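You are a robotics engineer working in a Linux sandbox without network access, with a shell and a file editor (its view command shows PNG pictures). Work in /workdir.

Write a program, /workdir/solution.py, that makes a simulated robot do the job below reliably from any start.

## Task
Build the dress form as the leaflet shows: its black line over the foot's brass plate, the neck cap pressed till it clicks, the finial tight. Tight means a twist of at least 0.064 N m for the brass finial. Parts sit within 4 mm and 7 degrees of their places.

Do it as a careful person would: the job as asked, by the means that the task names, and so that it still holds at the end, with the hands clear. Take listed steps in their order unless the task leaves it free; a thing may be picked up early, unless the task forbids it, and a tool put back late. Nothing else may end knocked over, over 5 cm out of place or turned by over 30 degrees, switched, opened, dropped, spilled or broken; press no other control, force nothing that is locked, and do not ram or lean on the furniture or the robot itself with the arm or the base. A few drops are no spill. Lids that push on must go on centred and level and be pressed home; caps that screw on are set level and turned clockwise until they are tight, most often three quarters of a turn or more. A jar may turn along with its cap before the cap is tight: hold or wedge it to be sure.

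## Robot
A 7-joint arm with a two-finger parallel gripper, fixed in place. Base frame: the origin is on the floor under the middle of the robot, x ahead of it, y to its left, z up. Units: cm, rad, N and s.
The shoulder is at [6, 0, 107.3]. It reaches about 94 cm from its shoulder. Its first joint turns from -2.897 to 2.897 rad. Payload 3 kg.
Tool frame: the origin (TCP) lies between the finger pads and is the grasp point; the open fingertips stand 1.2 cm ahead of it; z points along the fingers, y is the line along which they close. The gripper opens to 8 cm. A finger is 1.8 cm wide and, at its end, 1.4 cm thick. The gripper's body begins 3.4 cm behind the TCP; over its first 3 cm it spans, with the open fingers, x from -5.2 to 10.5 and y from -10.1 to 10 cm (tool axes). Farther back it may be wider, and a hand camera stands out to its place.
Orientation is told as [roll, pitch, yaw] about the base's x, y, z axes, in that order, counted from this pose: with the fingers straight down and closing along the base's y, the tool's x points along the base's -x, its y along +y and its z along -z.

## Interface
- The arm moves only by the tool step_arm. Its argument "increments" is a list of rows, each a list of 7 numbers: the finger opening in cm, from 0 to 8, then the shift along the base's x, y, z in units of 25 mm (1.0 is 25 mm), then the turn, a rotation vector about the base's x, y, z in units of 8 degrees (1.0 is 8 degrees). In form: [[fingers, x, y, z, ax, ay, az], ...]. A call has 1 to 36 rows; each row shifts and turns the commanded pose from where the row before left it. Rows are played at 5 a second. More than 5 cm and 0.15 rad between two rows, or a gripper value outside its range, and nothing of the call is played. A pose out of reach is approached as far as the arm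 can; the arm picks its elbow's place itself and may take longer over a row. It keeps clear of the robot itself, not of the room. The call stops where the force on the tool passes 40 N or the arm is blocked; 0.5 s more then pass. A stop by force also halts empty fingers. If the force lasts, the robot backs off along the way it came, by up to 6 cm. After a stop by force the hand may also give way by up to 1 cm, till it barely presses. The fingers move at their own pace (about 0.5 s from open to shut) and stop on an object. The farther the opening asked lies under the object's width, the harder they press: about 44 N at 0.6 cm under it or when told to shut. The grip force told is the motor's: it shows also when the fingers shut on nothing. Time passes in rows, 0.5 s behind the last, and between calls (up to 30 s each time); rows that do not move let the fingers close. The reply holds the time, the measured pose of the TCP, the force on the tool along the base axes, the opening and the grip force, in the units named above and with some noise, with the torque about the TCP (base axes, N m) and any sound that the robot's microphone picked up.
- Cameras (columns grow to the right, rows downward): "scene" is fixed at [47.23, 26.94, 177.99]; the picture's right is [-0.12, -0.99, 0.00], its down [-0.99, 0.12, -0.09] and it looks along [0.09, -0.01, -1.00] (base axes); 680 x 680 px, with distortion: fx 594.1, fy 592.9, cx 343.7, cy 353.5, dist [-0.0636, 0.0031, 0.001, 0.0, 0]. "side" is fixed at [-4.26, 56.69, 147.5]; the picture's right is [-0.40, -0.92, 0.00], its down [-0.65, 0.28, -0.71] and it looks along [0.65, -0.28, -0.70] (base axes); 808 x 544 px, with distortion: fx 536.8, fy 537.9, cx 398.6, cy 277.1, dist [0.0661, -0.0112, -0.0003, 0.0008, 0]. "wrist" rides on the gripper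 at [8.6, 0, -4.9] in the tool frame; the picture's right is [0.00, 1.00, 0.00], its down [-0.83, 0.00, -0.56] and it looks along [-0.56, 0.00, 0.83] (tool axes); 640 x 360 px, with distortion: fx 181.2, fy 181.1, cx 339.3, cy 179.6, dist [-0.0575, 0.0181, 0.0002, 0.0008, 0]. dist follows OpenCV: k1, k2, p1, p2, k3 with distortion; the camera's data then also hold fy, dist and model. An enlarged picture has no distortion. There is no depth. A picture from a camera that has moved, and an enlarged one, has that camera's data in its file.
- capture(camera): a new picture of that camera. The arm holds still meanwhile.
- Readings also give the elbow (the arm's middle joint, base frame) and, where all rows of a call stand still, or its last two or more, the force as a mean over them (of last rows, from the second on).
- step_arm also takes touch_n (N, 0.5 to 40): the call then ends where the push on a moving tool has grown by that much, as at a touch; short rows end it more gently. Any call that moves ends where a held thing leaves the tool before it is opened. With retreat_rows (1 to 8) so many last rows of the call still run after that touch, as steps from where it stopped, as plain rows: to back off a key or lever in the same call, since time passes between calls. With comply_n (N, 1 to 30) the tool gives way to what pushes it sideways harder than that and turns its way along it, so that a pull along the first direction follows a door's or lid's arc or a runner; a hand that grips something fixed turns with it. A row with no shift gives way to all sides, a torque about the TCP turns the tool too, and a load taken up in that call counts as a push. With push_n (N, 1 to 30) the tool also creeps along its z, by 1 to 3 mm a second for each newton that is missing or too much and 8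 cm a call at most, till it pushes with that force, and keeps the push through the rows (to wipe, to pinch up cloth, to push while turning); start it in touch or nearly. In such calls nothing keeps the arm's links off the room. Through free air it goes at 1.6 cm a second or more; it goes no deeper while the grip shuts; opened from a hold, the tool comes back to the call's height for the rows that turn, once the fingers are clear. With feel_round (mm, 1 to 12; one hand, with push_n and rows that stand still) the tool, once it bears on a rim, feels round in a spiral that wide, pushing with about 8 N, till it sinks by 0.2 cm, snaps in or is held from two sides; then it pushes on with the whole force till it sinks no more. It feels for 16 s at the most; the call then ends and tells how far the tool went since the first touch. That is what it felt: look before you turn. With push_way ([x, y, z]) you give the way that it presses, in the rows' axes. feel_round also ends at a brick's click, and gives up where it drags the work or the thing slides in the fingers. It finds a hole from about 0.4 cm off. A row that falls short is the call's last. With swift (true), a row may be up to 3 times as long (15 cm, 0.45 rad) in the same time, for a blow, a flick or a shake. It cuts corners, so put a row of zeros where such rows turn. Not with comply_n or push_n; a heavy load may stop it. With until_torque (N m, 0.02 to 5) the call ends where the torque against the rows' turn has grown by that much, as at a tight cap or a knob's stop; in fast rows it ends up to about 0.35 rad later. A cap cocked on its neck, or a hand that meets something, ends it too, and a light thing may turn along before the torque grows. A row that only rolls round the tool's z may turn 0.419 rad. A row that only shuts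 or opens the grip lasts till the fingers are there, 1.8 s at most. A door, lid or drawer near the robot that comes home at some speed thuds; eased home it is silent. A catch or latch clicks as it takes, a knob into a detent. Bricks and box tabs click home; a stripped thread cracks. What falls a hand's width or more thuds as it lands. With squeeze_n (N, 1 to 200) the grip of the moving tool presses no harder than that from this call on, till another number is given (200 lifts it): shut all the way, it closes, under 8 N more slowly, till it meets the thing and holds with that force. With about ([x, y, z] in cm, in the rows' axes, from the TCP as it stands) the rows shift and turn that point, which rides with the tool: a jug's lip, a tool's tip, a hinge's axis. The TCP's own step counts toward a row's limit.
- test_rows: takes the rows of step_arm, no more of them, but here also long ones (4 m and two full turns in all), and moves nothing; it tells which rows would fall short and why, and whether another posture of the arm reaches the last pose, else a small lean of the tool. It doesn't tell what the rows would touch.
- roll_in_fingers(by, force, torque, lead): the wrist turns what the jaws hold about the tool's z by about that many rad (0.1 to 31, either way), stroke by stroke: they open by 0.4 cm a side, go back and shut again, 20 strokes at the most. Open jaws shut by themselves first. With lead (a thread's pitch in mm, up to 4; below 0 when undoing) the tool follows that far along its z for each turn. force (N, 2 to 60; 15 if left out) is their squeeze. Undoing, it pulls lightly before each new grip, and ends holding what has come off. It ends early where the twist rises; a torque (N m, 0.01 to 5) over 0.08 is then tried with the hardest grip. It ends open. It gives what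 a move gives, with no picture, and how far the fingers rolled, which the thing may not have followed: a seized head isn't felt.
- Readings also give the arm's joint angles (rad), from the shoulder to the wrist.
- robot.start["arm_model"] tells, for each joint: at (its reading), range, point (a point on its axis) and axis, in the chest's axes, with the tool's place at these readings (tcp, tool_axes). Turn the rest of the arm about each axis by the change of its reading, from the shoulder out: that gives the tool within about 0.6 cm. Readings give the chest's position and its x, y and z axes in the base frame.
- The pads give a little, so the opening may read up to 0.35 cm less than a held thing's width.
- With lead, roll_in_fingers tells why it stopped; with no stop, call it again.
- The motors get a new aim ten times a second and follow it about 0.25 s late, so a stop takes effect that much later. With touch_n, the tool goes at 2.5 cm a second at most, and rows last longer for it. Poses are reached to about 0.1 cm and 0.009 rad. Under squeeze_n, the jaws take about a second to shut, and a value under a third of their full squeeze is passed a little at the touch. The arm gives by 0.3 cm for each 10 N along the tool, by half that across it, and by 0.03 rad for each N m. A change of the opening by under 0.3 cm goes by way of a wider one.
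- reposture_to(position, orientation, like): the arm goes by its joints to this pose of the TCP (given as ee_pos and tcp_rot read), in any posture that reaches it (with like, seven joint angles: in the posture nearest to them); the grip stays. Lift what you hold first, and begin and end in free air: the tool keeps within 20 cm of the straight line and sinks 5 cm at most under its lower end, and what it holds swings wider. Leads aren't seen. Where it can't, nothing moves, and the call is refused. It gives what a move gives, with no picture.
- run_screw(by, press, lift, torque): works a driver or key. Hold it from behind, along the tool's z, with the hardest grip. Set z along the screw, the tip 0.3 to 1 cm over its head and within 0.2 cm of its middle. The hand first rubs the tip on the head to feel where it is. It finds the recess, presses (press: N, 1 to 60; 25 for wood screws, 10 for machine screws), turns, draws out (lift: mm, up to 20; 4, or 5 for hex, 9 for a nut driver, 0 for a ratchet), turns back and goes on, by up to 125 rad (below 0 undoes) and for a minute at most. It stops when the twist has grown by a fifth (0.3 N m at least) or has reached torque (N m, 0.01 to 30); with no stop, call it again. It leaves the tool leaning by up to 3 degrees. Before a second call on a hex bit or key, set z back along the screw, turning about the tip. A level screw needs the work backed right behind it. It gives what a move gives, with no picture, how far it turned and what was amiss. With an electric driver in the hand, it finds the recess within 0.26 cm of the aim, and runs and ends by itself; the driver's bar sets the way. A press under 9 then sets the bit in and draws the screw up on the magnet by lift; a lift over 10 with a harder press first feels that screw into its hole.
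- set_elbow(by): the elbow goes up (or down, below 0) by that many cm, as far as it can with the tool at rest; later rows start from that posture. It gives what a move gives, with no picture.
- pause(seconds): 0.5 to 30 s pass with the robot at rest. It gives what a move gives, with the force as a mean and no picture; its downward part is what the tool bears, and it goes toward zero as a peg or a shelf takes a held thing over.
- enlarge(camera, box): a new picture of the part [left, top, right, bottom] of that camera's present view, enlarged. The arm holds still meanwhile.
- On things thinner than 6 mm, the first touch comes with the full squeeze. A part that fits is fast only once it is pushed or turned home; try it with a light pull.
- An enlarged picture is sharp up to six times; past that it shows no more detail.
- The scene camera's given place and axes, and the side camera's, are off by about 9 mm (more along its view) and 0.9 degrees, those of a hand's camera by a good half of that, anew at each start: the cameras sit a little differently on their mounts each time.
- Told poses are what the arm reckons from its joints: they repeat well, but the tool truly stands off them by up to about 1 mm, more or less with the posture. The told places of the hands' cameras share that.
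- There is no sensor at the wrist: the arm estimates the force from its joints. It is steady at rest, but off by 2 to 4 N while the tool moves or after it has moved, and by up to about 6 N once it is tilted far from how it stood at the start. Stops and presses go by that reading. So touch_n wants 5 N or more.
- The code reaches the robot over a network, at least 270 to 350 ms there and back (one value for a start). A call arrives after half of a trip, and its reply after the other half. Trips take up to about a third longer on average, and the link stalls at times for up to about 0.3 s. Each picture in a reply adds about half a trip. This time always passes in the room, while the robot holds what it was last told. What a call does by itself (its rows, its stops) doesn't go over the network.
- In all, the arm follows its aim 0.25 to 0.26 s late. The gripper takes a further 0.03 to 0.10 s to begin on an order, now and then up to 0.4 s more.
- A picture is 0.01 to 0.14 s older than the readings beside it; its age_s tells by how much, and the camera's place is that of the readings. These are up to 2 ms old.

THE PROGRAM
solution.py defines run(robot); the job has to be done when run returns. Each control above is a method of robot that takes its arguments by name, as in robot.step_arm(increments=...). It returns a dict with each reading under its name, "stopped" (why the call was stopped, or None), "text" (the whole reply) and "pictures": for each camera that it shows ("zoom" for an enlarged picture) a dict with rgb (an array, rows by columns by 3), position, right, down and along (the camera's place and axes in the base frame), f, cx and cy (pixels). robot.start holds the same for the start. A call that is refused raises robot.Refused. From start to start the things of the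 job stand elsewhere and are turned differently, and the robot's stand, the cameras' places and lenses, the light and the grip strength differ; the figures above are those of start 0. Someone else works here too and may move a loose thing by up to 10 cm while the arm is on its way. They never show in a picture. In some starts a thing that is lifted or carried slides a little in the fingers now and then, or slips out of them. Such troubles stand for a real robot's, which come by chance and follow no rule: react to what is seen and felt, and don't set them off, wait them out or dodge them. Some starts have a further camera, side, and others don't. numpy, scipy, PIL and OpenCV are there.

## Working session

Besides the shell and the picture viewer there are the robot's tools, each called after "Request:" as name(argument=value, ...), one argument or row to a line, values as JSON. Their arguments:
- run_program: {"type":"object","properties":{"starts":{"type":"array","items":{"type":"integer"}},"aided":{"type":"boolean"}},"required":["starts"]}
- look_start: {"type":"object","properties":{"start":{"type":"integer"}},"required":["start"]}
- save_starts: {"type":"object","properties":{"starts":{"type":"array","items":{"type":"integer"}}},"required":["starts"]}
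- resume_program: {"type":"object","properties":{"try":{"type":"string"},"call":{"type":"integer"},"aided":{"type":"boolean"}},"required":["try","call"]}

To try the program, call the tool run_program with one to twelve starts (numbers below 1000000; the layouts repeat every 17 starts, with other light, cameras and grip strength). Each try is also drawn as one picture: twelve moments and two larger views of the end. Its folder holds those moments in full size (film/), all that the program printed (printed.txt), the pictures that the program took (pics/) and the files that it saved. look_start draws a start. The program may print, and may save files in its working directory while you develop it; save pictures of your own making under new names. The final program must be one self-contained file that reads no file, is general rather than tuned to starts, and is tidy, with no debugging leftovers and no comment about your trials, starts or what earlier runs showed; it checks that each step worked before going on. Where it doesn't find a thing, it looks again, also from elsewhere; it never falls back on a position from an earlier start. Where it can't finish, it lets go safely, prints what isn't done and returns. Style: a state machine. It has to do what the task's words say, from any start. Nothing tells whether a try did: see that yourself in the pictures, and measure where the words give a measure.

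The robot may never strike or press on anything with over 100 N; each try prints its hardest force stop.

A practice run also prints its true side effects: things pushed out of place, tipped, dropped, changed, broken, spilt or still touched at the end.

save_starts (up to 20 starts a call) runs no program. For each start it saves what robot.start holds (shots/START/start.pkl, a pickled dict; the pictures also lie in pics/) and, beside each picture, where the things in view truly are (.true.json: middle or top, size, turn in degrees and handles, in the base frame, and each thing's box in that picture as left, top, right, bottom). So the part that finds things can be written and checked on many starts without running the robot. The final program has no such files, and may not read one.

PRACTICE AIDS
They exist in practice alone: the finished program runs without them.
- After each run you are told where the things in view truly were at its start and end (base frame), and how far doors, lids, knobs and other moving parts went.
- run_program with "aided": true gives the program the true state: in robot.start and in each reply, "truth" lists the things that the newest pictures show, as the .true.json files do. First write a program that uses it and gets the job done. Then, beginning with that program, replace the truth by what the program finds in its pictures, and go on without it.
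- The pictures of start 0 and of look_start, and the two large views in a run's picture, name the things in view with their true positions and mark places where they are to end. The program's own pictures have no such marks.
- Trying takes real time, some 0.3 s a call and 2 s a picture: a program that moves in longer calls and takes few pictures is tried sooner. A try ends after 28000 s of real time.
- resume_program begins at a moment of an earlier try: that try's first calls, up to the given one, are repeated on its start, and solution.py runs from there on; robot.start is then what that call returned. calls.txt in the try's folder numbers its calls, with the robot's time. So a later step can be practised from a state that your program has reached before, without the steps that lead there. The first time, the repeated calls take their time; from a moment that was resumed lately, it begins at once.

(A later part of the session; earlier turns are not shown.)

```bash
cd /workdir && cat src/h_states.py
```

```text
# ---------------------------------------------------------------- the state machine

State = enum.Enum("State", "START SEEK CALIBRATE CHOOSE INSPECT PLAN SWEEP MAKE_ROOM GRASP CARRY PUT_ASIDE SEAT "
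                           "REFIND PRESS SCREW VERIFY STRAIGHTEN RECOVER GIVE_UP FINISH END")


class Builder:
    """Has a method for each state, which does that step, checks it and gives the next state."""
    PATIENCE = 16
    TIGHT = 0.1

    def __init__(self, robot):
        self.robot, self.hand, self.map = robot, Hand(robot), Map()
        scene = robot.start["pictures"]["scene"]
        self.middle = View(scene).ground([scene["cx"], scene["cy"]], TABLE)
        self.built, self.awkward, self.fastened, self.straight = [], [], set(), False
        self.part, self.grip, self.goal, self.holding, self.staging = FOOT, None, None, False, False
        self.last_place, self.searches, self.false_finds, self.failed_grips, self.refound = self.middle, 0, [], [], False
        self.haunts = collections.defaultdict(list)
        self.visits = collections.Counter()

    def step(self, state):
        self.visits[state, self.part] += 1
        if self.visits[state, self.part] > self.PATIENCE:
            return State.GIVE_UP
        try:
            return getattr(self, state.name.lower())()
        except (Setback, self.robot.Refused) as trouble:
            print(f"{self.part.name}, {state.name.lower()}: {trouble}")
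            return {State.GIVE_UP: State.FINISH, State.FINISH: State.END}.get(state, State.RECOVER)

    # ---- going about and looking

    def room(self, *without):
        return Room(self.hand.arm, self.map.places(*without))

    def load(self):
        return apply(inverse(self.grip.tool), self.part.shape.cloud) if self.holding else None

    def travel(self, goal):
        load = self.load()
        way = self.room().route(cleared(self.hand.tool, load), cleared(goal, load), max(self.hand.opening, self.hand.asked), load)
        if way is None:
            raise Setback("no clear way")
        self.hand.cruise(way)
        if not np.allclose(way[-1], goal):
            self.hand.move([goal])

    def go_high(self, azimuth, radius, pitch=0.0):
        self.travel(pose(around_root(azimuth, radius, OVER_ALL), tool_rot(azimuth, pitch)))

    def view_of(self, thing, frame, margin):
        view = self.hand.look(apply(frame, thing.shape.cloud), margin)
        view.covers += [(other.shape, place) for other, place in self.map.places(thing, LEAFLET, *BOARDS).items()
                        if flat_distance(place[:3, 3], frame[:3, 3]) < 25]
        if thing is SHOULDER and CAP in self.fastened:
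            view.covers.append((CAP.shape, frame @ pose((CAP.seat - SHOULDER.seat) * EZ)))
        if self.holding and thing is not self.part:
            view.covers.append((self.part.shape, view.tool @ inverse(self.grip.tool)))
        return view

    def go_to_see(self, thing, frame, earlier, distance):
        """Goes where the camera sees the thing well, from a side that differs from the earlier views'."""
        middle = apply(frame, thing.shape.middle)
        sights = [unit(middle - view.eye) for view in earlier]
        line_seen = thing.line is None or any(abs(sight @ frame[:3, 1]) > 0.4 for sight in sights)

        def cost(viewpoint):
            tool, sight = viewpoint
            sameness = sum(max(70 * DEG - abs(wrap(np.arctan2(*sight[:2]) - np.arctan2(*old[:2]))), 0) for old in sights)
            way = np.linalg.norm((tool - self.hand.tool)[:3, 3]) / 30
            way += abs(yaw_and_lean(tool)[0] - yaw_and_lean(self.hand.tool)[0]) / 4
            edge_on = 0 if line_seen else max(0.55 - abs(sight @ frame[:3, 1]), 0)
            return 4 * sameness + way + 8 * edge_on + 4 * abs(sight[2] + 0.72) + np.linalg.norm(tool[:3, 3] - middle) / 10

        if not self.holding:
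            self.hand.asked = 8.0
        for more in (0, 10, 20):
            viewpoints = self.room(thing).viewpoints(middle, distance + more, self.load())
            if viewpoints:
                return self.travel(min(viewpoints, key=cost)[0])
        raise Setback(f"no place from which to see the {thing.name}")

    def examine(self, thing, reach):
        """Measures the thing, within reach of its place on the map, from two sides or more. Tells whether it is there."""
        frame, views = self.map[thing], []
        for count in range(1, 5):
            self.go_to_see(thing, frame, views, 11 if reach < 5 else 24)
            views.append(self.view_of(thing, frame, reach + 0.5))
            score, found = recognise(thing, frame, views[::-1], reach)
            sure = score > 0.69 - 0.035 * count
            if score > PLAUSIBLE:
                frame, reach = found, 1.0
                if thing.line is not None:
                    frame, margin = rightway(thing, frame, views)
                    sure &= margin > 0.8
            if count > 1 and (sure or score < PLAUSIBLE):
                break
        if sure:
            self.map.measure(thing, frame)
        return sure

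    def views_of_form(self, parts, middle, margin):
        views = []
        for _ in range(2):
            self.go_to_see(middle, self.map[middle], views, 20 + margin)
            views.append(self.hand.look(np.concatenate([apply(self.map[part], part.shape.cloud) for part in parts]), margin))
        return views

    def follow_form(self):
        """Measures the form's upper end as a whole. Tells whether it has left its place; if so, the map follows."""
        parts, foot = self.built[-4:], self.map[FOOT]
        score, frame = find_form(parts, foot, self.views_of_form(parts, parts[-1], 8))
        top = apply(frame, (0, 0, self.part.seat))
        if score < PLAUSIBLE or flat_distance(top, self.map[self.part][:3, 3]) < 0.7:
            return False
        self.map.measured.update({part: frame @ upright(part.seat * EZ, self.misturn(part))
                                  for part in filter(self.on_form, PARTS)})
        return True

    def look_in_hand(self):
        if not self.still_held():
            raise Setback("it has left the fingers")
        view = self.view_of(self.part, self.hand.tool @ inverse(self.grip.tool), 1.0)
        score, held = in_hand(self.part, inverse(self.grip.tool), view)
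        if score > PLAUSIBLE:
            self.grip.tool = inverse(held)
        elif not self.grip.pinch:
            self.grip.pinch = self.staging = True
            raise Setback("it does not show rightly in the fingers")

    def overview(self):
        """An overview from a place that the present search has not used yet, and whether the scene camera took it."""
        count, self.searches = self.searches % 8, self.searches + 1
        self.false_finds = self.false_finds if count else []
        azimuth = azimuth_of(self.middle)
        if count in (0, 2):
            self.go_high(azimuth - (90 - 12 * count) * DEG, 35)
            tiles = [self.robot.enlarge(camera="scene", box=[left, top, left + 236, top + 236])["pictures"]["zoom"]
                     for left, top in itertools.product((0, 222, 444), repeat=2)]
            return Overview(tiles, self.middle, 64, told_camera(tiles[0])), True
        spot = self.last_place if count == 1 else around_root(azimuth + (0, -22, 22, -40, 40)[count - 3] * DEG, 64, TABLE)
        self.hand.asked = 8.0
        self.go_high(azimuth_of(spot), np.clip(flat_distance(spot, ARM_ROOT) - 6, 35, 62), 12 * DEG)
        tiles = [self.hand.enlarge([left, top, left + 160, top + 90])
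                 for left, top in itertools.product((190, 330), (60, 135, 210))]
        return Overview([picture for picture, _ in tiles], spot, 30, tiles[0][1] @ self.hand.mount), False

    # ---- where parts are to go

    def misturn(self, part):
        """How far a keyed part is turned from the foot's front."""
        return wrap(part.turns * (yaw_of(self.map[part]) - yaw_of(self.map[FOOT]))) / max(part.turns, 1)

    def base(self):
        return [thing for thing in self.built if thing is not CUSHION][-1]

    def next_part(self):
        return next((part for part in PARTS if part not in self.built), None)

    def seats(self, part):
        """The part's poses on the form as it stands."""
        base = self.base()
        yaw = yaw_of(self.map[FOOT]) + self.misturn(base) - np.clip(self.misturn(base), -DEG, DEG)
        axis = apply(self.map[base], (0, 0, base.shape.high[2] - 1))
        spot = [axis[0], axis[1], self.map[base][2, 3] + part.seat - base.seat]
        return [upright(spot, yaw + spin) for spin in np.linspace(0, 2 * np.pi, part.turns or 24, endpoint=False)]

    def on_form(self, part):
        """Whether one of the upper parts is about as high as its seat, which it can only be on the form."""
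        return part in self.map and part.seat > 5 and -2 < self.map[part][2, 3] - TABLE - part.seat < PROUD.get(part, 0) + 0.4

    def sits(self, part):
        offset = inverse(self.seats(part)[0]) @ self.map[part]
        if part in PROUD and abs(offset[2, 3]) < 0.45:
            return True
        turned = abs(self.misturn(part) - self.misturn(self.base())) if part.turns else 0
        return (np.hypot(*offset[:2, 3]) < 0.3 and abs(offset[2, 3]) < PROUD.get(part, 0) + 0.25
                and tilt_of(offset) < 7 * DEG and turned < 10 * DEG)

    def to_axis(self, frame):
        """The level shift that brings a pose onto the foot's axis."""
        return (self.map[FOOT] - frame)[:3, 3] * [1, 1, 0]

    def astray(self, part):
        """How much farther a part on the form stands from the foot's axis than the play of the joints explains."""
        return np.linalg.norm(self.to_axis(self.map[part])) - 0.25 - 0.008 * part.seat

    def place_foot(self, frame):
        """Puts the foot on the map, with all that is built on it."""
        move = frame @ inverse(self.map[FOOT])
        self.map.measured.update({part: move @ self.map[part] for part in self.built[1:]})
        self.map.measure(FOOT, frame)

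    def spare_spots(self, part):
        """The roomiest handy spots of the boards."""
        others, foot = self.room(part, *BOARDS).tree, self.map[FOOT][:3, 3]

        def merit(spot):
            radius = flat_distance(spot, ARM_ROOT)
            room = min(others.query(spot + 5 * EZ)[0], 14) + min(flat_distance(spot, foot), 24) / 2
            return room - abs(radius - 58) / 4 - max(radius - 68, 0)

        ticks = np.linspace(-1, 1, 9) * (12 - part.shape.radius)
        spots = [apply(self.map[board], (x, y, 0)) * [1, 1, 0] + (TABLE + BOARD_TOP) * EZ
                 for board in BOARDS if board in self.map for x in ticks for y in ticks]
        return sorted((spot for spot in spots if others.query(spot + 2 * EZ)[0] > part.shape.radius + 1.5), key=merit)[-2:]

    def goals_for(self, part, staging):
        """Gives for a grip the costs and poses in which the part may be let go: on a spare spot if staging, else on its seat."""
        if staging:
            return functools.partial(set_downs, part, spots=self.spare_spots(part))
        return lambda grip: [(0, seat) for seat in self.seats(part)]

    def grip_in(self, room):
        """The best grip on the part, if there is any; the part's pose as that grip takes it; and whether it is for staging."""
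        part, frames = self.part, [self.map[self.part]]
        if part is POST and is_down(frames[0]):
            frames.append(frames[0] @ POST_END_FOR_END)
        choices = [(True, grips_of, 6 if part is POST else 2), (True, pinches_of, 30)]
        if not self.staging and len(frames) == 1:
            choices.insert(0, (False, grips_of, 0))
        best, result = np.inf, (None, frames[0], self.staging)
        for (staging, ways, detour), frame in itertools.product(choices, frames):
            if best > detour + 2:
                cost, grip = best_grip(room, part, frame, self.goals_for(part, staging), self.failed_grips, ways)
                if cost + detour < best:
                    best, result = cost + detour, (grip, frame, staging)
        return result

    def hemmed_in(self):
        """The parts that the growing form will make hard to fetch."""
        places, result = self.map.places(), []
        for part in PARTS:
            frame = places.pop(part, None)
            if part not in (CUSHION, POST) and frame is not None:
                later = best_grip(Room(self.hand.arm, places), part, frame, self.goals_for(part, False))[0]
                if later > 3 and later > best_grip(self.room(part), part, frame, self.goals_for(part, True))[0] + 0.5:
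                    result.append(part)
            places[part] = self.seats(part)[0]
        return result

    def doubt_top(self):
        """Has the form's top part measured again before anything more is put on it."""
        self.built = self.built[:-1] or self.built

    # ---- the fingers

    def still_held(self):
        return self.holding and self.hand.opening > self.grip.width / 3

    def release(self):
        self.hand.open(self.grip.opening)
        if self.holding:
            self.map.measured[self.part] = self.hand.tool @ inverse(self.grip.tool)
        self.holding = False
        self.hand.move([backed_off(self.hand.tool)], 1.5)

    def reach_over(self, part, height, opening, lean=np.zeros(3)):
        """Brings the open fingers down along the form to this height of the part on its top; gives that pose."""
        frame, widths = self.map[part], HOLDS[part][0].widths
        yaw = azimuth_of(frame[:3, 3]) + WRIST_MIDDLE
        yaw += wrap(2 * (yaw_of(frame) - yaw)) / 2 if len(widths) > 1 else 0
        tool = pose(apply(frame, (0, 0, height)), turn(lean) @ tool_rot(yaw))
        self.grip, self.hand.asked = Grip(inverse(frame) @ tool, widths[-1], 0), opening
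        self.travel(backed_off(tool))
        self.hand.close_in(tool, -tool[:3, 2])
        return tool

    def clasp(self):
        self.hand.shut(12 if self.part is CUSHION else 40)
        give = self.grip.width / 2 if self.grip.pinch else 1.0 if self.part is CUSHION else 0.5
        if not -give < self.hand.opening - self.grip.width < 0.3:
            raise Setback("the fingers did not shut on it rightly")

    # ---- the states

    def start(self):
        self.hand.move([pose(around_root(azimuth_of(self.hand.tool[:3, 3]), 38, 112), self.hand.tool[:3, :3])])
        return State.SEEK

    def seek(self):
        """Takes one overview and looks in it for the part, and for all else that is not where the map has it."""
        overview, from_scene = self.overview()
        register = self.map.seen if from_scene else self.map.measured
        if from_scene:
            register.update(overview.leaflet())
            boards = overview.boards()
            register.update(boards if len(boards) >= sum(board in self.map for board in BOARDS) else {})
        missing = [thing for thing in [FOOT, *PARTS] if thing not in self.map]
        ruled_out = [(self.part, frame) for frame in self.false_finds]
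        for thing, frame in [*self.map.places(FOOT, HOLDER, *BOARDS).items(), *ruled_out]:
< truncated lines 295-302 >
...ene or thing is self.part])
        if POST_IN_HOLDER in found:
            found[POST] = found.pop(POST_IN_HOLDER)
        if POST in found and not self.haunts[POST]:
            found[HOLDER] = found[POST]
        for thing, frame in found.items():
            self.map.forget(thing)
            register[thing] = frame
        if self.part not in self.map and self.haunts[self.part]:
            self.map.measured[self.part] = self.haunts[self.part].pop()
        if self.part not in self.map or (LEAFLET not in self.map and self.searches < 3):
            return State.SEEK
        return State.CALIBRATE if self.part is FOOT else State.INSPECT

    def calibrate(self):
        """Measures the foot from all round, which also tells how the wrist camera truly sits.

        If a form that stands off the foot's axis has not been moved as a whole, it leans.
        """
        hand, before = self.hand, self.map[FOOT]
        self.go_high(azimuth_of(before[:3, 3]), max(flat_distance(before[:3, 3], ARM_ROOT) - 20, 35))
        reach = 11 if self.built else 5
        views = [self.view_of(FOOT, before, reach)]
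        score, frame = recognise(FOOT, before, views, reach)
        if self.built and (score < PLAUSIBLE or flat_distance(frame[:3, 3], before[:3, 3]) < 0.5):
            return State.STRAIGHTEN
        if score < PLAUSIBLE:
            self.map.forget(FOOT)
            raise Setback("it is not where it was seen")
        for distance in (24, 11, 11, 22, 11, 11):
            self.place_foot(frame)
            self.go_to_see(FOOT, frame, views[1:], distance)
            views.append(self.view_of(FOOT, frame, 2))
            frame = upright(frame[:3, 3] * [1, 1, 0] + TABLE * EZ, plate_side(frame, views))
            frame, hand.mount = calibrate(FOOT.shape, frame, views, hand.told_mount, hand.mount)
        if support(FOOT.shape, frame, views, 0.12).min() < PLAUSIBLE:
            hand.mount = hand.told_mount
            raise Setback("its views do not agree")
        self.place_foot(frame @ upright((0, 0, 0), plate_turn(frame, views)))
        if not self.built:
            self.built, self.searches = [FOOT], 0
            self.awkward = self.hemmed_in()
        return State.CHOOSE

    def choose(self):
        if not self.built:
            self.part = FOOT
            return State.CALIBRATE if FOOT in self.map else State.SEEK
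        if self.next_part() is None:
            return State.VERIFY
        self.staging = bool(self.awkward)
        self.part = self.awkward[0] if self.staging else self.next_part()
        return State.INSPECT if self.part in self.map else State.SEEK

    def inspect(self):
        """Measures the part, and goes on by where it is: still to be fetched, to be fastened, or in its place."""
        part, frame = self.part, self.map[self.part]
        found = self.examine(part, 2.5)
        if not found and self.on_form(part) and self.follow_form():
            found = self.examine(part, 2.5)
        if not found:
            self.map.forget(part)
        if any(self.astray(other) > 0 for other in filter(self.on_form, PARTS)):
            return State.CALIBRATE
        if not found:
            if self.searches:
                self.false_finds.append(frame)
            else:
                self.last_place = frame[:3, 3]
            if part is POST and not self.haunts[POST]:
                self.map.forget(HOLDER)
            raise Setback("it is not where it was thought to be")
        self.searches, self.false_finds = 0, []
        if self.staging or part is not self.next_part() or not self.sits(part):
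            self.fastened.discard(part)
            return State.PLAN
        proud = self.map[part][2, 3] - self.seats(part)[0][2, 3]
        if part is CAP and CAP not in self.fastened and (self.visits[State.PRESS, CAP] < 3 or proud > 0.1):
            return State.PRESS
        if part is FINIAL and (FINIAL not in self.fastened or proud > 0.25):
            return State.SCREW
        self.built.append(part)
        return State.CHOOSE

    def plan(self):
        """Chooses a grip that takes the part to its seat, or else to a spot where it can be gripped anew."""
        self.grip, self.map.measured[self.part], self.staging = self.grip_in(self.room(self.part))
        if self.grip is not None:
            return State.GRASP
        if self.part not in self.awkward:
            return State.SWEEP
        self.awkward.remove(self.part)
        return State.CHOOSE

    def sweep(self):
        """Pushes a part that cannot be gripped out into the open."""
        hand, part, frame = self.hand, self.part, self.map[self.part]
        way, start = best_sweep(self.room(part), apply(frame, part.shape.cloud))
        if way is None or self.on_form(part) or self.visits[State.SWEEP, part] % 3 == 0:
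            return State.MAKE_ROOM
        hand.asked = 0.0
        self.travel(backed_off(start))
        if hand.creep(start, -start[:3, 2], 0.25):
            raise Setback("the fingers met something")
        hand.creep(shifted(start, SWEEP * way), -way, 0.35)
        end = shifted(hand.tool, -0.6 * way)
        self.map.measured[part] = shifted(frame, (end - start)[:3, 3])
        hand.move([end, backed_off(end)], 1.5)
        return State.CHOOSE

    def make_room(self):
        """Has what is in the hand's way put aside: a neighbour, or as little of the form as will do.

        A cap that is on its section stays on it.
        """
        neighbours = [[other] for other in self.map.places(self.part, POST, *self.built) if other in PARTS]
        upper_ends = [self.built[:kept:-1] for kept in range(len(self.built) - 2, 1, -1)]
        for others in neighbours + upper_ends:
            if self.grip_in(self.room(self.part, *others))[0] is not None:
                self.awkward = [*others, self.part]
                if CAP in others and CAP in self.built:
                    self.awkward.remove(CAP)
                    self.map.forget(CAP)
                self.built = [thing for thing in self.built if thing not in others]
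                break
        return State.CHOOSE

    def grasp(self):
        hand, part, grip, frame = self.hand, self.part, self.grip, self.map[self.part]
        hand.asked = grip.opening
        self.failed_grips.append(frame @ grip.tool)
        self.travel(backed_off(frame @ grip.tool))
        view = self.view_of(part, frame, 1.0)
        frame = fit(part.shape, frame, [view], [0.05, 0.05, 0.03, 0.01, 0.01, 0.02], 0.15)
        if support(part.shape, frame, [view])[0] < PLAUSIBLE:
            self.failed_grips.pop()
            raise Setback("it is no longer where it was measured")
        tool = frame @ grip.tool
        hand.move([backed_off(tool, 3.0)])
        if hand.creep(tool, -tool[:3, 2], 0.25) and np.linalg.norm((hand.tool - tool)[:3, 3]) > 0.3:
            if lowest(hand.tool, finger_blocks(grip.opening)).min() > TABLE + BOARD_TOP + 0.2:
                raise Setback("the fingers met something")
            hand.move([shifted(hand.tool, 0.15 * EZ)])
            grip.tool = inverse(frame) @ hand.tool
        self.clasp()
        self.holding, self.failed_grips = True, []
        self.haunts[part] = [self.seats(part)[0], frame] * 2
        self.map.forget(part)
        hand.move([shifted(hand.tool, (ENTRY[part] + 1.5) * EZ)], 0.8)
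        return State.CARRY

    def carry(self):
        self.look_in_hand()
        cost, self.goal = best_release(self.room(), self.grip, self.goals_for(self.part, self.staging)(self.grip))
        if cost == np.inf:
            self.staging = True
            return State.CARRY
        self.travel(arrival(self.goal @ self.grip.tool))
        return State.PUT_ASIDE if self.staging else State.SEAT

    def put_aside(self):
        self.look_in_hand()
        tool, hangs = self.goal @ self.grip.tool, apply(self.goal, self.part.shape.cloud)[:, 2].min() > TABLE + BOARD_TOP + 0.05
        self.hand.move([shifted(tool, 4 * EZ), shifted(tool, (3 if self.grip.pinch else 1) * EZ)], 1.5)
        self.hand.creep(tool if hangs else shifted(tool, -1.2 * EZ))
        self.release()
        self.awkward = [part for part in self.awkward if part is not self.part]
        return State.CHOOSE

    def seat(self):
        """Lowers the part onto the form; aslant towards the foot's axis, so that the play of the joints does not add up."""
        hand, part, base = self.hand, self.part, self.base()
        self.look_in_hand()
        view = self.view_of(base, self.map[base], 1.0)
        frame = fit(base.shape, self.map[base], [view], [0.15, 0.15, 0.1, 0.003, 0.003, 0.02], 0.2)
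        if support(base.shape, frame, [view])[0] > PLAUSIBLE:
            self.map.measured[base] = shifted(frame, (self.map[base] - frame)[2, 3] * EZ)
        elif not self.refound:
            return State.REFIND
        self.goal, self.refound = min(self.seats(part), key=lambda seat: angle_between(seat, self.goal)), False
        way = EZ if part in PROUD else unit(EZ - self.to_axis(self.goal).clip(-0.2, 0.2) / ENTRY[part])
        entry = shifted(self.goal @ self.grip.tool, ENTRY[part] * EZ)
        resting, hover = shifted(entry, (PROUD.get(part, 0) - ENTRY[part]) * way), shifted(entry, 0.35 * way)
        hand.move([shifted(hover, 2.5 * EZ)])
        hand.close_in(hover)
        hand.clicked = False
        felt = hand.creep(shifted(resting, -0.5 * way), way, 0.06 if part is CAP else 0.12)
        for options in ({}, {"feel_round": 4}):
            if hand.tool[2, 3] > resting[2, 3] + 0.17 and self.still_held():
                hand.press(10, **options)
        if hand.tool[2, 3] > resting[2, 3] + 0.45 or not felt or not self.still_held():
            if self.still_held() and self.visits[State.SEAT, part] % 3 == 0:
                self.staging = True
                self.doubt_top()
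            raise Setback("it did not go onto its seat")
        aside = self.to_axis(hand.tool @ inverse(self.grip.tool))
        if np.linalg.norm(aside) > 0.2 and self.on_form(base):
            hand.move([shifted(hand.tool, aside)])
        self.release()
        return State.INSPECT

    def refind(self):
        """The form's top does not show where it was measured. Unless it does from elsewhere, the held part is put aside."""
        base, before = self.base(), self.map[self.base()]
        self.refound = self.examine(base, 2.5) and np.linalg.norm((self.map[base] - before)[:3, 3]) < 0.4
        if base is FOOT:
            self.map.measured[FOOT] = before
        if not self.refound:
            self.built, self.staging = self.built[:self.built.index(base)], True
        return State.CARRY

    def press(self):
        """Presses the cap home in one firm push, with the fingertips on both sides of its stud."""
        tool = self.reach_over(CAP, 2.9, 1.1)
        for force in (24, 30):
            self.hand.press(force)
            if self.hand.tool[2, 3] < tool[2, 3] - 1.2:
                raise Setback("it was not felt")
            if self.hand.clicked:
                self.fastened.add(CAP)
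                break
        self.hand.move([backed_off(tool)], 1.5)
        return State.INSPECT

    def screw(self):
        tool = self.reach_over(FINIAL, 1.7, 4.5)
        for _ in range(8):
            tight = self.hand.screw(8, self.TIGHT)
            tool[2, 3] = self.hand.tool[2, 3]
            if tight:
                self.fastened.add(FINIAL)
                break
            self.hand.move([tool])
        self.release()
        return State.INSPECT

    def verify(self):
        """Measures how far each oval part of the finished form is turned from the brass plate."""
        keyed = [SHOULDER, BUST, WAIST, HIP, PLATE]
        views = self.views_of_form(keyed, BUST, 0.5)
        for part in keyed:
            self.map.measured[part] = turned_in_form(part, self.map.places(), views)
        self.straight = max(abs(self.misturn(part)) for part in keyed) < min(3 + self.visits[State.STRAIGHTEN, FINIAL], 6) * DEG
        return State.FINISH if self.straight else State.STRAIGHTEN

    def straighten(self):
        """Leads the form upright by its top.

        Tightening the finial winds up the play of all joints; dying swings leave each of them near its middle.
        """
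        root, form = apply(self.map[FOOT], (0, 0, CUSHION.seat)), list(filter(self.on_form, PARTS))
        lean = np.cross(EZ, unit(self.map[max(form, key=self.astray)][:3, 3] - root))
        homes = {part: upright(root + np.linalg.norm(self.map[part][:3, 3] - root) * EZ, yaw_of(self.map[part])) for part in form}
        self.map.measured.update({part: twisted(home, np.r_[0, 0, 0, lean], root) for part, home in homes.items()})
        top = min(form[-1], CAP, key=PARTS.index)
        self.reach_over(top, HOLDS[top][0].floor + 1.5, HOLDS[top][0].widths[-1] + 2.2, lean)
        self.clasp()
        for swing in np.array([13.5, -10.5, 7.5, -3.5, 3, 1]) * DEG - self.misturn(SHOULDER) if FINIAL in self.fastened else [0]:
            self.hand.move([homes[top] @ upright((0, 0, 0), swing) @ self.grip.tool], 0.5)
        self.release()
        self.map.measured.update(homes)
        self.built = [part for part in self.built if part is not self.part]
        return State.CHOOSE

    def recover(self):
        """Gets the hand clear, and goes on with the part if it is still held, or else from the start of its step."""
        if self.still_held():
            self.hand.move([shifted(self.hand.tool, 3 * EZ)], 1.0)
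            return State.CARRY
        if self.holding:
            self.holding, self.last_place = False, self.hand.tool[:3, 3]
            self.doubt_top()
        self.hand.open(max(self.hand.opening, self.grip.opening if self.grip else 0))
        if self.hand.tool[2, 3] < OVER_ALL - 1:
            self.hand.play(between(self.hand.tool, backed_off(self.hand.tool), 1.5))
        return State.CHOOSE

    def give_up(self):
        """Tells what is not done, and sets a held part down: on a free spot if it can, else where it is."""
        undone = [f"the {part.name}" for part in PARTS if part not in self.built]
        print("Not done:", ", ".join(undone + ["the check of the black line over the brass plate"]))
        if self.still_held():
            cost, goal = best_release(self.room(), self.grip, self.goals_for(self.part, True)(self.grip))
            if cost < np.inf:
                with contextlib.suppress(Setback):
                    self.travel(shifted(goal @ self.grip.tool, 4 * EZ))
            self.hand.creep(shifted(self.hand.tool, (TABLE - self.hand.tool[2, 3]) * EZ))
            self.release()
        self.holding = False
        return State.FINISH

    def finish(self):
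        self.go_high(azimuth_of(self.hand.tool[:3, 3]), 35)
        if self.straight:
            print("The dress form is built.")
        return State.END


def run(robot):
    builder, state = Builder(robot), State.START
    while state is not State.END:
        state = builder.step(state)
```

```bash
cd /workdir && cat src/f_plan.py; ls runs/039_start609 runs/039_start609/film; cat rep.py
```

```text
# ---------------------------------------------------------------- the arm and the room

DOWN = np.diag([-1.0, 1.0, -1.0])
WRIST_MIDDLE = 45 * DEG
OVER_PARTS, OVER_ALL = TABLE + 9, TABLE + 45
SWEEP = 7.0
GRIPPER_BODY = [([-5.2, -10.1, -11], [3.2, 10.1, -3.4]), ([3.2, -3, -8.5], [10.5, 3, -3.4])]
FOREARM = [(0, 7.5, 8), (0, 1, 7.5), (7, 7, 7.5), (7, 1, 7), (14, 5.5, 7.5), (14, 0.5, 7),
           (21, 1.5, 8.5), (28, 0, 8), (35, 0, 8.5)]
WRIST = [(15, 8), (21, 7), (26, 7)]


def tool_rot(yaw, pitch=0.0):
    """Fingers down with the camera looking along yaw; a pitch over zero raises the camera's side."""
    return turn(yaw * EZ) @ turn(pitch * EY) @ DOWN


def yaw_and_lean(tool):
    """The tool's yaw, counted so that the wrist can turn between any two, and its lean as a turn vector."""
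    middle = azimuth_of(tool[:3, 3]) + WRIST_MIDDLE
    yaw = middle + wrap(yaw_of(tool[:3, :3] @ DOWN) - middle)
    return yaw, turn_vector(tool[:3, :3] @ tool_rot(yaw).T)


def wrist_turn(tool):
    """The tool's yaw, counted from the way in which the arm points."""
    return yaw_and_lean(tool)[0] - azimuth_of(tool[:3, 3])


def between(start, end, step=3.0):
    """Evenly spaced tool poses after start, up to end; long ways curve round the arm's root."""
    def spelt(tool):
        yaw, lean = yaw_and_lean(tool)
        return np.array([azimuth_of(tool[:3, 3]), flat_distance(tool[:3, 3], ARM_ROOT), tool[2, 3], yaw, *lean])

    first, last = spelt(start), spelt(end)
    change = last - first
    length = np.linalg.norm(change[:3] * [max(first[1], last[1]), 1, 1])
    count = int(max(length / step, (abs(change[3]) + np.linalg.norm(change[4:])) / 0.14)) + 1
    return [pose(around_root(*row[:3]), turn(row[4:]) @ tool_rot(row[3])) for row in np.linspace(first, last, count + 1)[1:]]


def through(stops, step=3.0):
    return [tool for a, b in zip(stops, stops[1:]) if not np.allclose(a, b) for tool in between(a, b, step)]


def finger_blocks(opening, inset=0.0):
    half = opening / 2
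    return [block for s in (-1, 1) for block in (([-0.9, s * half, -0.9], [0.9, s * (half + 1.4), 1.2]),
                                                 ([-1.1, s * (half + inset), -3.4], [1.1, s * (half + 2.6), -0.9]))]


def lowest(tool, blocks):
    """The height of each block's lowest corner."""
    blocks = np.array(blocks)
    return apply(tool, blocks.mean(axis=1))[:, 2] - np.abs(blocks[:, 1] - blocks[:, 0]) @ np.abs(tool[2, :3]) / 2


def distances_to(blocks, points):
    """For each block, how far the nearest of the points lies outside it."""
    blocks = np.array(blocks)
    outside = np.maximum(np.abs(points[:, None] - blocks.mean(axis=1)) - np.abs(blocks[:, 1] - blocks[:, 0]) / 2, 0)
    return np.sqrt((outside ** 2).sum(axis=2).min(axis=0, initial=99))


def cleared(tool, load=None):
    """The pose raised till the hand and its load, a cloud in the tool's frame, pass over all loose parts."""
    low = lowest(tool, finger_blocks(8) + GRIPPER_BODY).min()
    low = low if load is None else min(low, apply(tool, load)[:, 2].min())
    return shifted(tool, max(OVER_PARTS - low, 0) * EZ)


def backed_off(tool, length=4.5):
    return tool @ pose((0, 0, -length))


def arrival(tool):
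    """Over the place where a part is let go, and aside so that the camera sees that place past the part."""
    return shifted(tool, 7 * EZ + tool[:3, :3] @ (-5, 0, -7) * [1, 1, 0])


class Arm:
    """The joints that reach a tool pose, with the elbow up."""

    def __init__(self, start):
        model = start["arm_model"]
        chest = pose(start["chest position"], np.transpose(start["chest axes"]))
        self.home, (low, self.high) = np.array(model["at"]), np.transpose(model["range"])
        self.low = np.maximum(low, [-3, -2, -3, 0.55, -3, -1, -4])
        self.points, self.axes = apply(chest, model["point"]), unit(np.array(model["axis"])) @ chest[:3, :3].T
        self.tool = chest @ pose(model["tcp"], Rotation.from_matrix(np.transpose(model["tool_axes"])).as_matrix())

    def place(self, joints):
        """For rows of joint angles: points on the joints' axes, the axes, and the tool's places and orientations."""
        rot, shift, points, axes = np.eye(3), np.zeros((len(joints), 3)), [], []
        for point, axis, angles in zip(self.points, self.axes, (joints - self.home).T):
            points.append(rot @ point + shift)
            axes.append(rot @ axis + 0 * shift)
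            rot = rot @ Rotation.from_rotvec(angles[:, None] * axis).as_matrix()
            shift = points[-1] - rot @ point
        return np.stack(points, 1), np.stack(axes, 1), rot @ self.tool[:3, 3] + shift, rot @ self.tool[:3, :3]

    def nearer(self, joints, tools, elbow=1.0):
        """Rows of joint angles after the least change towards the poses, and what they lacked of them before.

        elbow is the share of its due that the joint which swings the elbow takes on.
        """
        points, axes, place, rot = self.place(joints)
        error = np.hstack([(tools[:, :3, 3] - place) / 30, turn_vector(tools[:, :3, :3] @ rot.transpose(0, 2, 1))])
        shares = np.array([1, 1, elbow, 1, 1, 1, 1])
        slopes = np.concatenate([np.cross(axes, place[:, None] - points) / 30, axes], axis=2) * shares[:, None]
        damped = slopes.transpose(0, 2, 1) @ slopes + 1e-3 * np.eye(6)
        step = shares * (slopes @ np.linalg.solve(damped, error[..., None]))[..., 0]
        step /= np.maximum(np.abs(step).max(axis=1, keepdims=True) / 0.4, 1)
        return np.clip(joints + step, self.low, self.high), np.linalg.norm(error, axis=1)

    def solve(self, tools):
        """Joint angles for each pose, and how far they stay from their limits; below zero if out of reach."""
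        tools = np.array(tools)
        joints = np.array([[azimuth_of(tool[:3, 3]), 0.4, 0, 1.8, 0, 0.95, -wrist_turn(tool)] for tool in tools])
        for _ in range(24):
            joints, error = self.nearer(joints, tools, 0.2)
        spare = np.minimum(joints - self.low, self.high - joints).min(axis=1)
        return joints, np.where(error < 0.004, spare, -1.0)

    def rows_upright(self, joints, tools):
        """Through how many of the poses the arm goes from these joint angles till its elbow has strayed too far."""
        joints = np.array([joints])
        for count, (tool, upright_joints) in enumerate(zip(tools, self.solve(tools)[0])):
            for _ in range(3):
                joints = self.nearer(joints, tool[None])[0]
            if np.abs(joints - upright_joints).max() > 0.3:
                return count
        return len(tools)

    def balls(self, joints):
        """Centres of balls that hold the forearm, which bulges to the left, and the wrist; and their radii."""
        points, axes, place, rot = self.place(joints)
        forearm = [points[:, 4] - back * axes[:, 4] + left * axes[:, 5] for back, left, _ in FOREARM]
        wrist = [place - back * rot[:, :, 2] for back, _ in WRIST]
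        return np.stack(forearm + wrist, 1), np.array([ball[-1] for ball in FOREARM + WRIST])


class Room:
    """What the arm must keep clear of: the things, the table, and the walls that may stand not far beyond them.

    Gaps are told as shares of the gap that each piece of the robot likes to keep: 1 is ample, 0 is a touch.
    """
    BEYOND = 20

    def __init__(self, arm, places):
        self.arm, self.places = arm, places
        ring = [around_root(azimuth, 32, 0) for azimuth in np.arange(24) * np.pi / 12]
        clouds = {thing: apply(frame, thing.shape.cloud) for thing, frame in places.items()}
        self.points = np.concatenate([ring, *clouds.values()])
        self.tree = cKDTree(self.points)
        self.walls = ConvexHull(np.concatenate([ring] + [c for t, c in clouds.items() if t not in BOARDS])[:, :2]).equations

    def overlaps(self, points):
        return any(solid.contains(apply(inverse(frame), points), 0.25).any()
                   for thing, frame in self.places.items() for solid in thing.shape.solids)

    def gaps(self, tools, opening, load=None):
        """The narrowest gap at each tool pose, the joints there, and how far they stay from their limits."""
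        joints, spare = self.arm.solve(tools)
        centres, radii = self.arm.balls(joints)
        free = np.minimum(self.tree.query(centres)[0], centres[..., 2] - TABLE)
        to_walls = self.BEYOND - (centres[..., :2] @ self.walls[:, :2].T + self.walls[:, 2]).max(axis=-1)
        result = ((np.minimum(free, to_walls + 3) - radii).min(axis=1) / 3).clip(max=1)
        blocks, liked = np.array(finger_blocks(opening) + GRIPPER_BODY), np.array([0.4, 0.8, 0.4, 0.8, 2.0, 2.0])
        for i in np.flatnonzero((spare >= 0) & (result > 0)):
            tool = tools[i]
            near = apply(inverse(tool), self.points[np.abs(self.points - tool[:3, 3]).max(axis=1) < 18])
            result[i] = min(result[i], (np.minimum(distances_to(blocks, near), 3 * (lowest(tool, blocks) - TABLE)) / liked).min())
            if load is not None:
                result[i] = min(result[i], (self.tree.query(apply(tool, load), distance_upper_bound=3)[0].min() - 0.4) / 1.6)
        return np.where(spare >= 0, result, -1.0), joints, spare

    def route(self, start, goal, opening, load=None):
        """The stops of the shortest of some simple ways between two tool poses that keeps clear; or None.

        A load is kept over the table if that can be done.
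        """
        def raised(tool, height, inward):
            inward = min(inward, max(flat_distance(tool[:3, 3], ARM_ROOT) - 33, 0))
            return shifted(tool, max(height - tool[2, 3], 0) * EZ - inward * heading(azimuth_of(tool[:3, 3])))

        def length(way):
            off_table = max(45 - min(flat_distance(tool[:3, 3], ARM_ROOT) for tool in way), 0)
            return sum(np.linalg.norm(a[:3, 3] - b[:3, 3]) + 2 for a, b in zip(way, way[1:])) + 5 * off_table * (load is not None)

        ways = [[start, goal]]
        for height, inward in itertools.product((max(start[2, 3], goal[2, 3]), 94, 101, 108, 116, 124), (0, 8, 20, 32)):
            first, last = raised(start, height, inward), raised(goal, height, inward)
            ways += [[start, first, goal], [start, last, goal], [start, first, last, goal],
                     [start, raised(start, height, 0), first, last, raised(goal, height, 0), goal]]
        ends = self.gaps([start, goal], opening, load)[0].clip(-1, 1)
        fallback = 0.4, None
        for way in sorted(ways, key=length):
            tools = [start] + through(way)
            places = np.array([tool[:3, 3] for tool in tools])
            needed = np.minimum(*(gap + np.linalg.norm(places - end[:3, 3], axis=1) / 8 for gap, end in zip(ends, (start, goal))))
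            gaps, joints, spare = self.gaps(tools, opening, load)
            smooth = np.abs(np.diff(joints[spare >= 0], axis=0)).max(initial=0) < 0.6
            share = 1 + (gaps - needed.clip(max=1)).min() if smooth else 0
            if share > 0.9:
                return way
            fallback = max(fallback, (share, way), key=lambda item: item[0])
        return fallback[1]

    def strain(self, tools, opening, steps):
        """A cost for working at each of these tool poses and at the steps from it; infinite if that cannot be done."""
        gaps, _, spare = self.gaps([step for tool in tools for step in (tool, *steps(tool))], opening)
        gaps, spare = gaps.reshape(len(tools), -1).min(axis=1), spare.reshape(len(tools), -1).min(axis=1)
        cost = 4 * (1 - gaps) ** 2 + 20 * np.maximum(0.25 - spare, 0) ** 2
        return np.where((gaps > 0.1) & (spare > 0.12), cost, np.inf)

    def viewpoints(self, middle, distance, load):
        """Clear tool poses from which the camera sees a spot about this far ahead, past a load; with its lines of sight."""
        rots = [tool_rot(yaw * DEG, pitch * DEG) for yaw in range(0, 360, 15) for pitch in (12, 0, -15, -30)]
        aside = 0 if load is None else 6
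        tools = [pose(middle - rot @ (aside, 0, distance + more), rot) for rot in rots for more in (0, 5)]
        tools = [tool for tool in tools if np.allclose(cleared(tool, load), tool)]
        if not tools:
            return []
        gaps, _, spare = self.gaps(tools, 8, load)
        eyes = np.array([apply(tool, (8.6, 0, -4.9)) for tool in tools])
        sights = middle + np.linspace(0.3, 0.9, 9)[:, None, None] * (eyes - middle)
        usable = (gaps > 0.9) & (spare > 0.1) & (self.tree.query(sights)[0].min(axis=0) > 1.5)
        return [(tool, unit(middle - eye)) for tool, eye, good in zip(tools, eyes, usable) if good]


class Grip:
    """A tool pose in a part's frame, the part's width between the pads there, a cost, and the room left round the part.

    In a pinch the part may turn in ways that are not foreseen.
    """

    def __init__(self, tool, width, cost, room=2.2, pinch=False):
        self.tool, self.width, self.cost, self.pinch = tool, width, cost, pinch
        self.opening = min(width + room, 8.0)

    @property
    def pitch(self):
        return np.arctan2(self.tool[2, 0], -self.tool[2, 2])


def rise_needed(tool, width, ground):
    """How far the tool has to go up for the hand to clear the ground."""
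    return max(ground + 0.12 - lowest(tool, finger_blocks(width)[::2]).min(),
               min(ground, TABLE + BOARD_TOP) + 0.25 - lowest(tool, GRIPPER_BODY).min(), 0)


def grips_of(part, frame):
    """Ways to grip the part at its holds as it stands or lies, from above or aslant."""
    cloud, down = apply(frame, part.shape.cloud), is_down(frame)
    for hold in HOLDS[part]:
        for yaw, pitch in itertools.product(range(0, 360, 15 if len(hold.widths) == 1 else 90),
                                            range(-hold.swing, hold.swing + 1, 6 if down else 12)):
            across_x, slant = len(hold.widths) > 1 and yaw % 180 != 0, min(abs(pitch), 90) * DEG
            width = hold.widths[0 if across_x else -1]
            height = hold.floor + 0.13 + 1.2 * np.cos(slant) + 0.9 * np.sin(slant)
            tool = frame @ pose(height * EZ, tool_rot(yaw * DEG, pitch * DEG))
            rise = rise_needed(tool, width, cloud[:, 2].min() - 0.3 * (not down))
            tool = shifted(tool, rise * EZ)
            if tool[2, 2] < -0.3 and rise <= 0.8 * down and distances_to(GRIPPER_BODY, apply(inverse(tool), cloud)).min() > 0.3:
                cost = hold.cost + abs(pitch) / 25 + 0.3 * (pitch != 0) + 0.3 * across_x + np.arccos(-tool[2, 2]) + rise
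                cost += 0.4 * abs(np.sin(yaw * DEG)) * (part is SHOULDER) + 4 * abs(tool[2, 1]) * down
                yield Grip(inverse(frame) @ tool, width, cost)
                yield Grip(inverse(frame) @ tool, width, cost + 2, 0.9)


def pinches_of(part, frame):
    """Ways to pinch the part across its whole width, only to move it."""
    cloud = apply(frame, part.shape.cloud)
    for yaw, pitch in itertools.product(range(0, 360, 15), range(-24, 49, 12)):
        tool = pose(cloud.mean(axis=0), tool_rot(yaw * DEG, pitch * DEG))
        low, high = (extreme(apply(inverse(tool), cloud), axis=0) for extreme in (np.min, np.max))
        tool, width = tool @ pose((0, (low[1] + high[1]) / 2, min(low[2] + 3.0, 0))), high[1] - low[1]
        tool = shifted(tool, rise_needed(tool, width, cloud[:, 2].min()) * EZ)
        x, y, z = apply(inverse(tool), cloud).T
        padded = y[(np.abs(x) < 0.9) & (np.abs(z) < 1.1)]
        firmness = (padded.max(initial=0) - padded.min(initial=0)) / width
        if width < 7 and firmness > 0.85:
            yield Grip(inverse(frame) @ tool, width, abs(pitch) / 25 + 20 * (1 - firmness), 1.0, pinch=True)


def set_downs(part, grip, spots):
    """Poses in which to let the part go on these spots, with their costs.

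    Where the grip is too slant to set it upright, it should lean little and fall little, or lie with its top to the robot.
    """
    goals = []
    for lean in np.arange(0, abs(grip.pitch) + 15 * DEG if abs(grip.pitch) > 20 * DEG else 1e-3, 6 * DEG):
        rot = tool_rot(0, grip.pitch - np.sign(grip.pitch) * lean) @ grip.tool[:3, :3].T
        tool, tilt = part.resting(rot, (0, 0), 0) @ grip.tool, tilt_of(rot)
        fall = max(0.1 - lowest(tool, finger_blocks(grip.opening)).min(), 0.4 - lowest(tool, GRIPPER_BODY).min(), 0)
        if fall < 4.5 and tool[2, 2] < 0 and (part is not POST or not 3 * DEG < tilt < 80 * DEG):
            for spot, yaw in itertools.product(spots, range(0, 360, 30)):
                goal = part.resting(turn(yaw * DEG * EZ) @ rot, spot, spot[2] + fall)
                away = 2 + goal[:3, 2] @ heading(azimuth_of(spot))
                goals.append((tilt / (8 * DEG) + 0.7 * fall + away * (tilt > 60 * DEG), goal))
    return goals


def best_release(room, grip, goals, bound=np.inf):
    """The cheapest of these goals for a part in this grip, if it costs less than the bound: the cost and the pose."""
    tools = [goal @ grip.tool for _, goal in goals]
    drawbacks = np.array([cost + 0.1 * abs(wrist_turn(tool)) for (cost, _), tool in zip(goals, tools)])
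    order, best = np.argsort(drawbacks), (np.inf, None)
    for chunk in (order[first:first + 24] for first in range(0, len(goals), 24)):
        if drawbacks[chunk[0]] >= min(best[0], bound):
            break
        costs = drawbacks[chunk] + room.strain([tools[i] for i in chunk], grip.opening,
                                               lambda tool: (backed_off(tool), arrival(tool), cleared(arrival(tool))))
        best = min(best, (costs.min(), goals[chunk[costs.argmin()]][1]), key=lambda item: item[0])
    return best


def best_grip(room, part, frame, goals_for, failed=(), ways=grips_of):
    """The cheapest grip that takes the part from its pose to one of the goals for that grip: the cost and the grip, if any.

    Tool poses like those that have failed cost more.
    """
    grips, best = list(ways(part, frame)), (np.inf, None)
    for grip in grips:
        grip.cost += 2 * sum(angle_between(frame @ grip.tool, tool) < 0.3 for tool in failed)
    for grip in sorted(grips, key=lambda grip: grip.cost):
        if grip.cost >= best[0]:
            break
        load = apply(inverse(grip.tool), part.shape.cloud)
        cost = grip.cost + room.strain([frame @ grip.tool], grip.opening,
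                                       lambda tool: (backed_off(tool), cleared(backed_off(tool)), cleared(tool, load)))[0]
        if cost < best[0]:
            cost += best_release(room, grip, goals_for(grip), best[0] - cost)[0]
            best = min(best, (cost, grip), key=lambda item: item[0])
    return best


def sweeps_of(cloud, way):
    """Tool poses just behind a part from which the shut fingers would push it along this way, the lowest first."""
    fingers = finger_blocks(0)
    for height, pitch, yaw in itertools.product((0.2, 1.0, 2.6), (0, 24, 48, -24), range(0, 360, 30)):
        tool = pose(cloud.mean(axis=0) - 20 * way, tool_rot(yaw * DEG, pitch * DEG))
        tool = shifted(tool, (cloud[:, 2].min() + height - lowest(tool, fingers).min()) * EZ)
        for _ in range(12):
            tool = shifted(tool, (distances_to(fingers, apply(inverse(tool), cloud)).min() - 0.6) * way)
        met = apply(inverse(shifted(tool, 1.2 * way)), cloud)
        if distances_to(fingers[::2], met).min() == 0 and distances_to(GRIPPER_BODY, met).min() > 0.2:
            yield tool


def best_sweep(room, cloud):
    """The way in which to push a part out into the open, and the tool pose from which to do it; if there are any."""
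    def crowding(way):
        middle = cloud.mean(axis=0) + SWEEP * way
        free = min(room.tree.query(cloud + SWEEP * way)[0].min(), 3) + room.tree.query(middle + 14 * EZ)[0]
        return max(abs(flat_distance(middle, ARM_ROOT) - 62) - 12, 0) - free

    for way in sorted(map(heading, np.arange(16) * np.pi / 8), key=crowding):
        lengths = np.linspace(0, SWEEP, 6)
        tools = [] if any(room.overlaps(cloud + length * way) for length in lengths[1:]) else list(sweeps_of(cloud, way))
        if tools:
            costs = np.linspace(0, 3, len(tools)) + room.strain(tools, 0, lambda tool: [
                step for along in (shifted(tool, length * way) for length in lengths)
                for step in (along, backed_off(along), cleared(backed_off(along)))])
            if costs.min() < np.inf:
                return way, tools[costs.argmin()]
    return None, None
runs/039_start609:
calls.txt
dev.pkl
film
film.png
log.txt
overview_117.jpg
overview_14.jpg
overview_284.jpg
pics
printed.txt
solution.py

runs/039_start609/film:
00_0s.png
01_33s.png
02_71s.png
03_105s.png
04_147s.png
05_191s.png
06_304s.png
07_379s.png
08_524s.png
09_672s.png
10_901s.png
11_953s.png
from solution import *
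import solution as S, pickle, io, types
def restore(run,call):
    V,st,qs=_load(run)
    name,d,h,a,m,g=S._U(io.BytesIO(st[call])).load()
    b=Builder.__new__(Builder); vars(b).update(d); b.hand=Hand.__new__(Hand); vars(b.hand).update(h); b.hand.arm=Arm.__new__(Arm); vars(b.hand.arm).update(a); b.map=Map(); vars(b.map).update(m)
    b.grip=g and Grip(g['tool'],g['width'],g['cost']); g and vars(b.grip).update(g); vars(b).setdefault('refound',False); return b,name,qs
import functools
@functools.lru_cache(2)
def _load(run): return pickle.load(open('runs/%s/dev.pkl'%run,'rb'))
```

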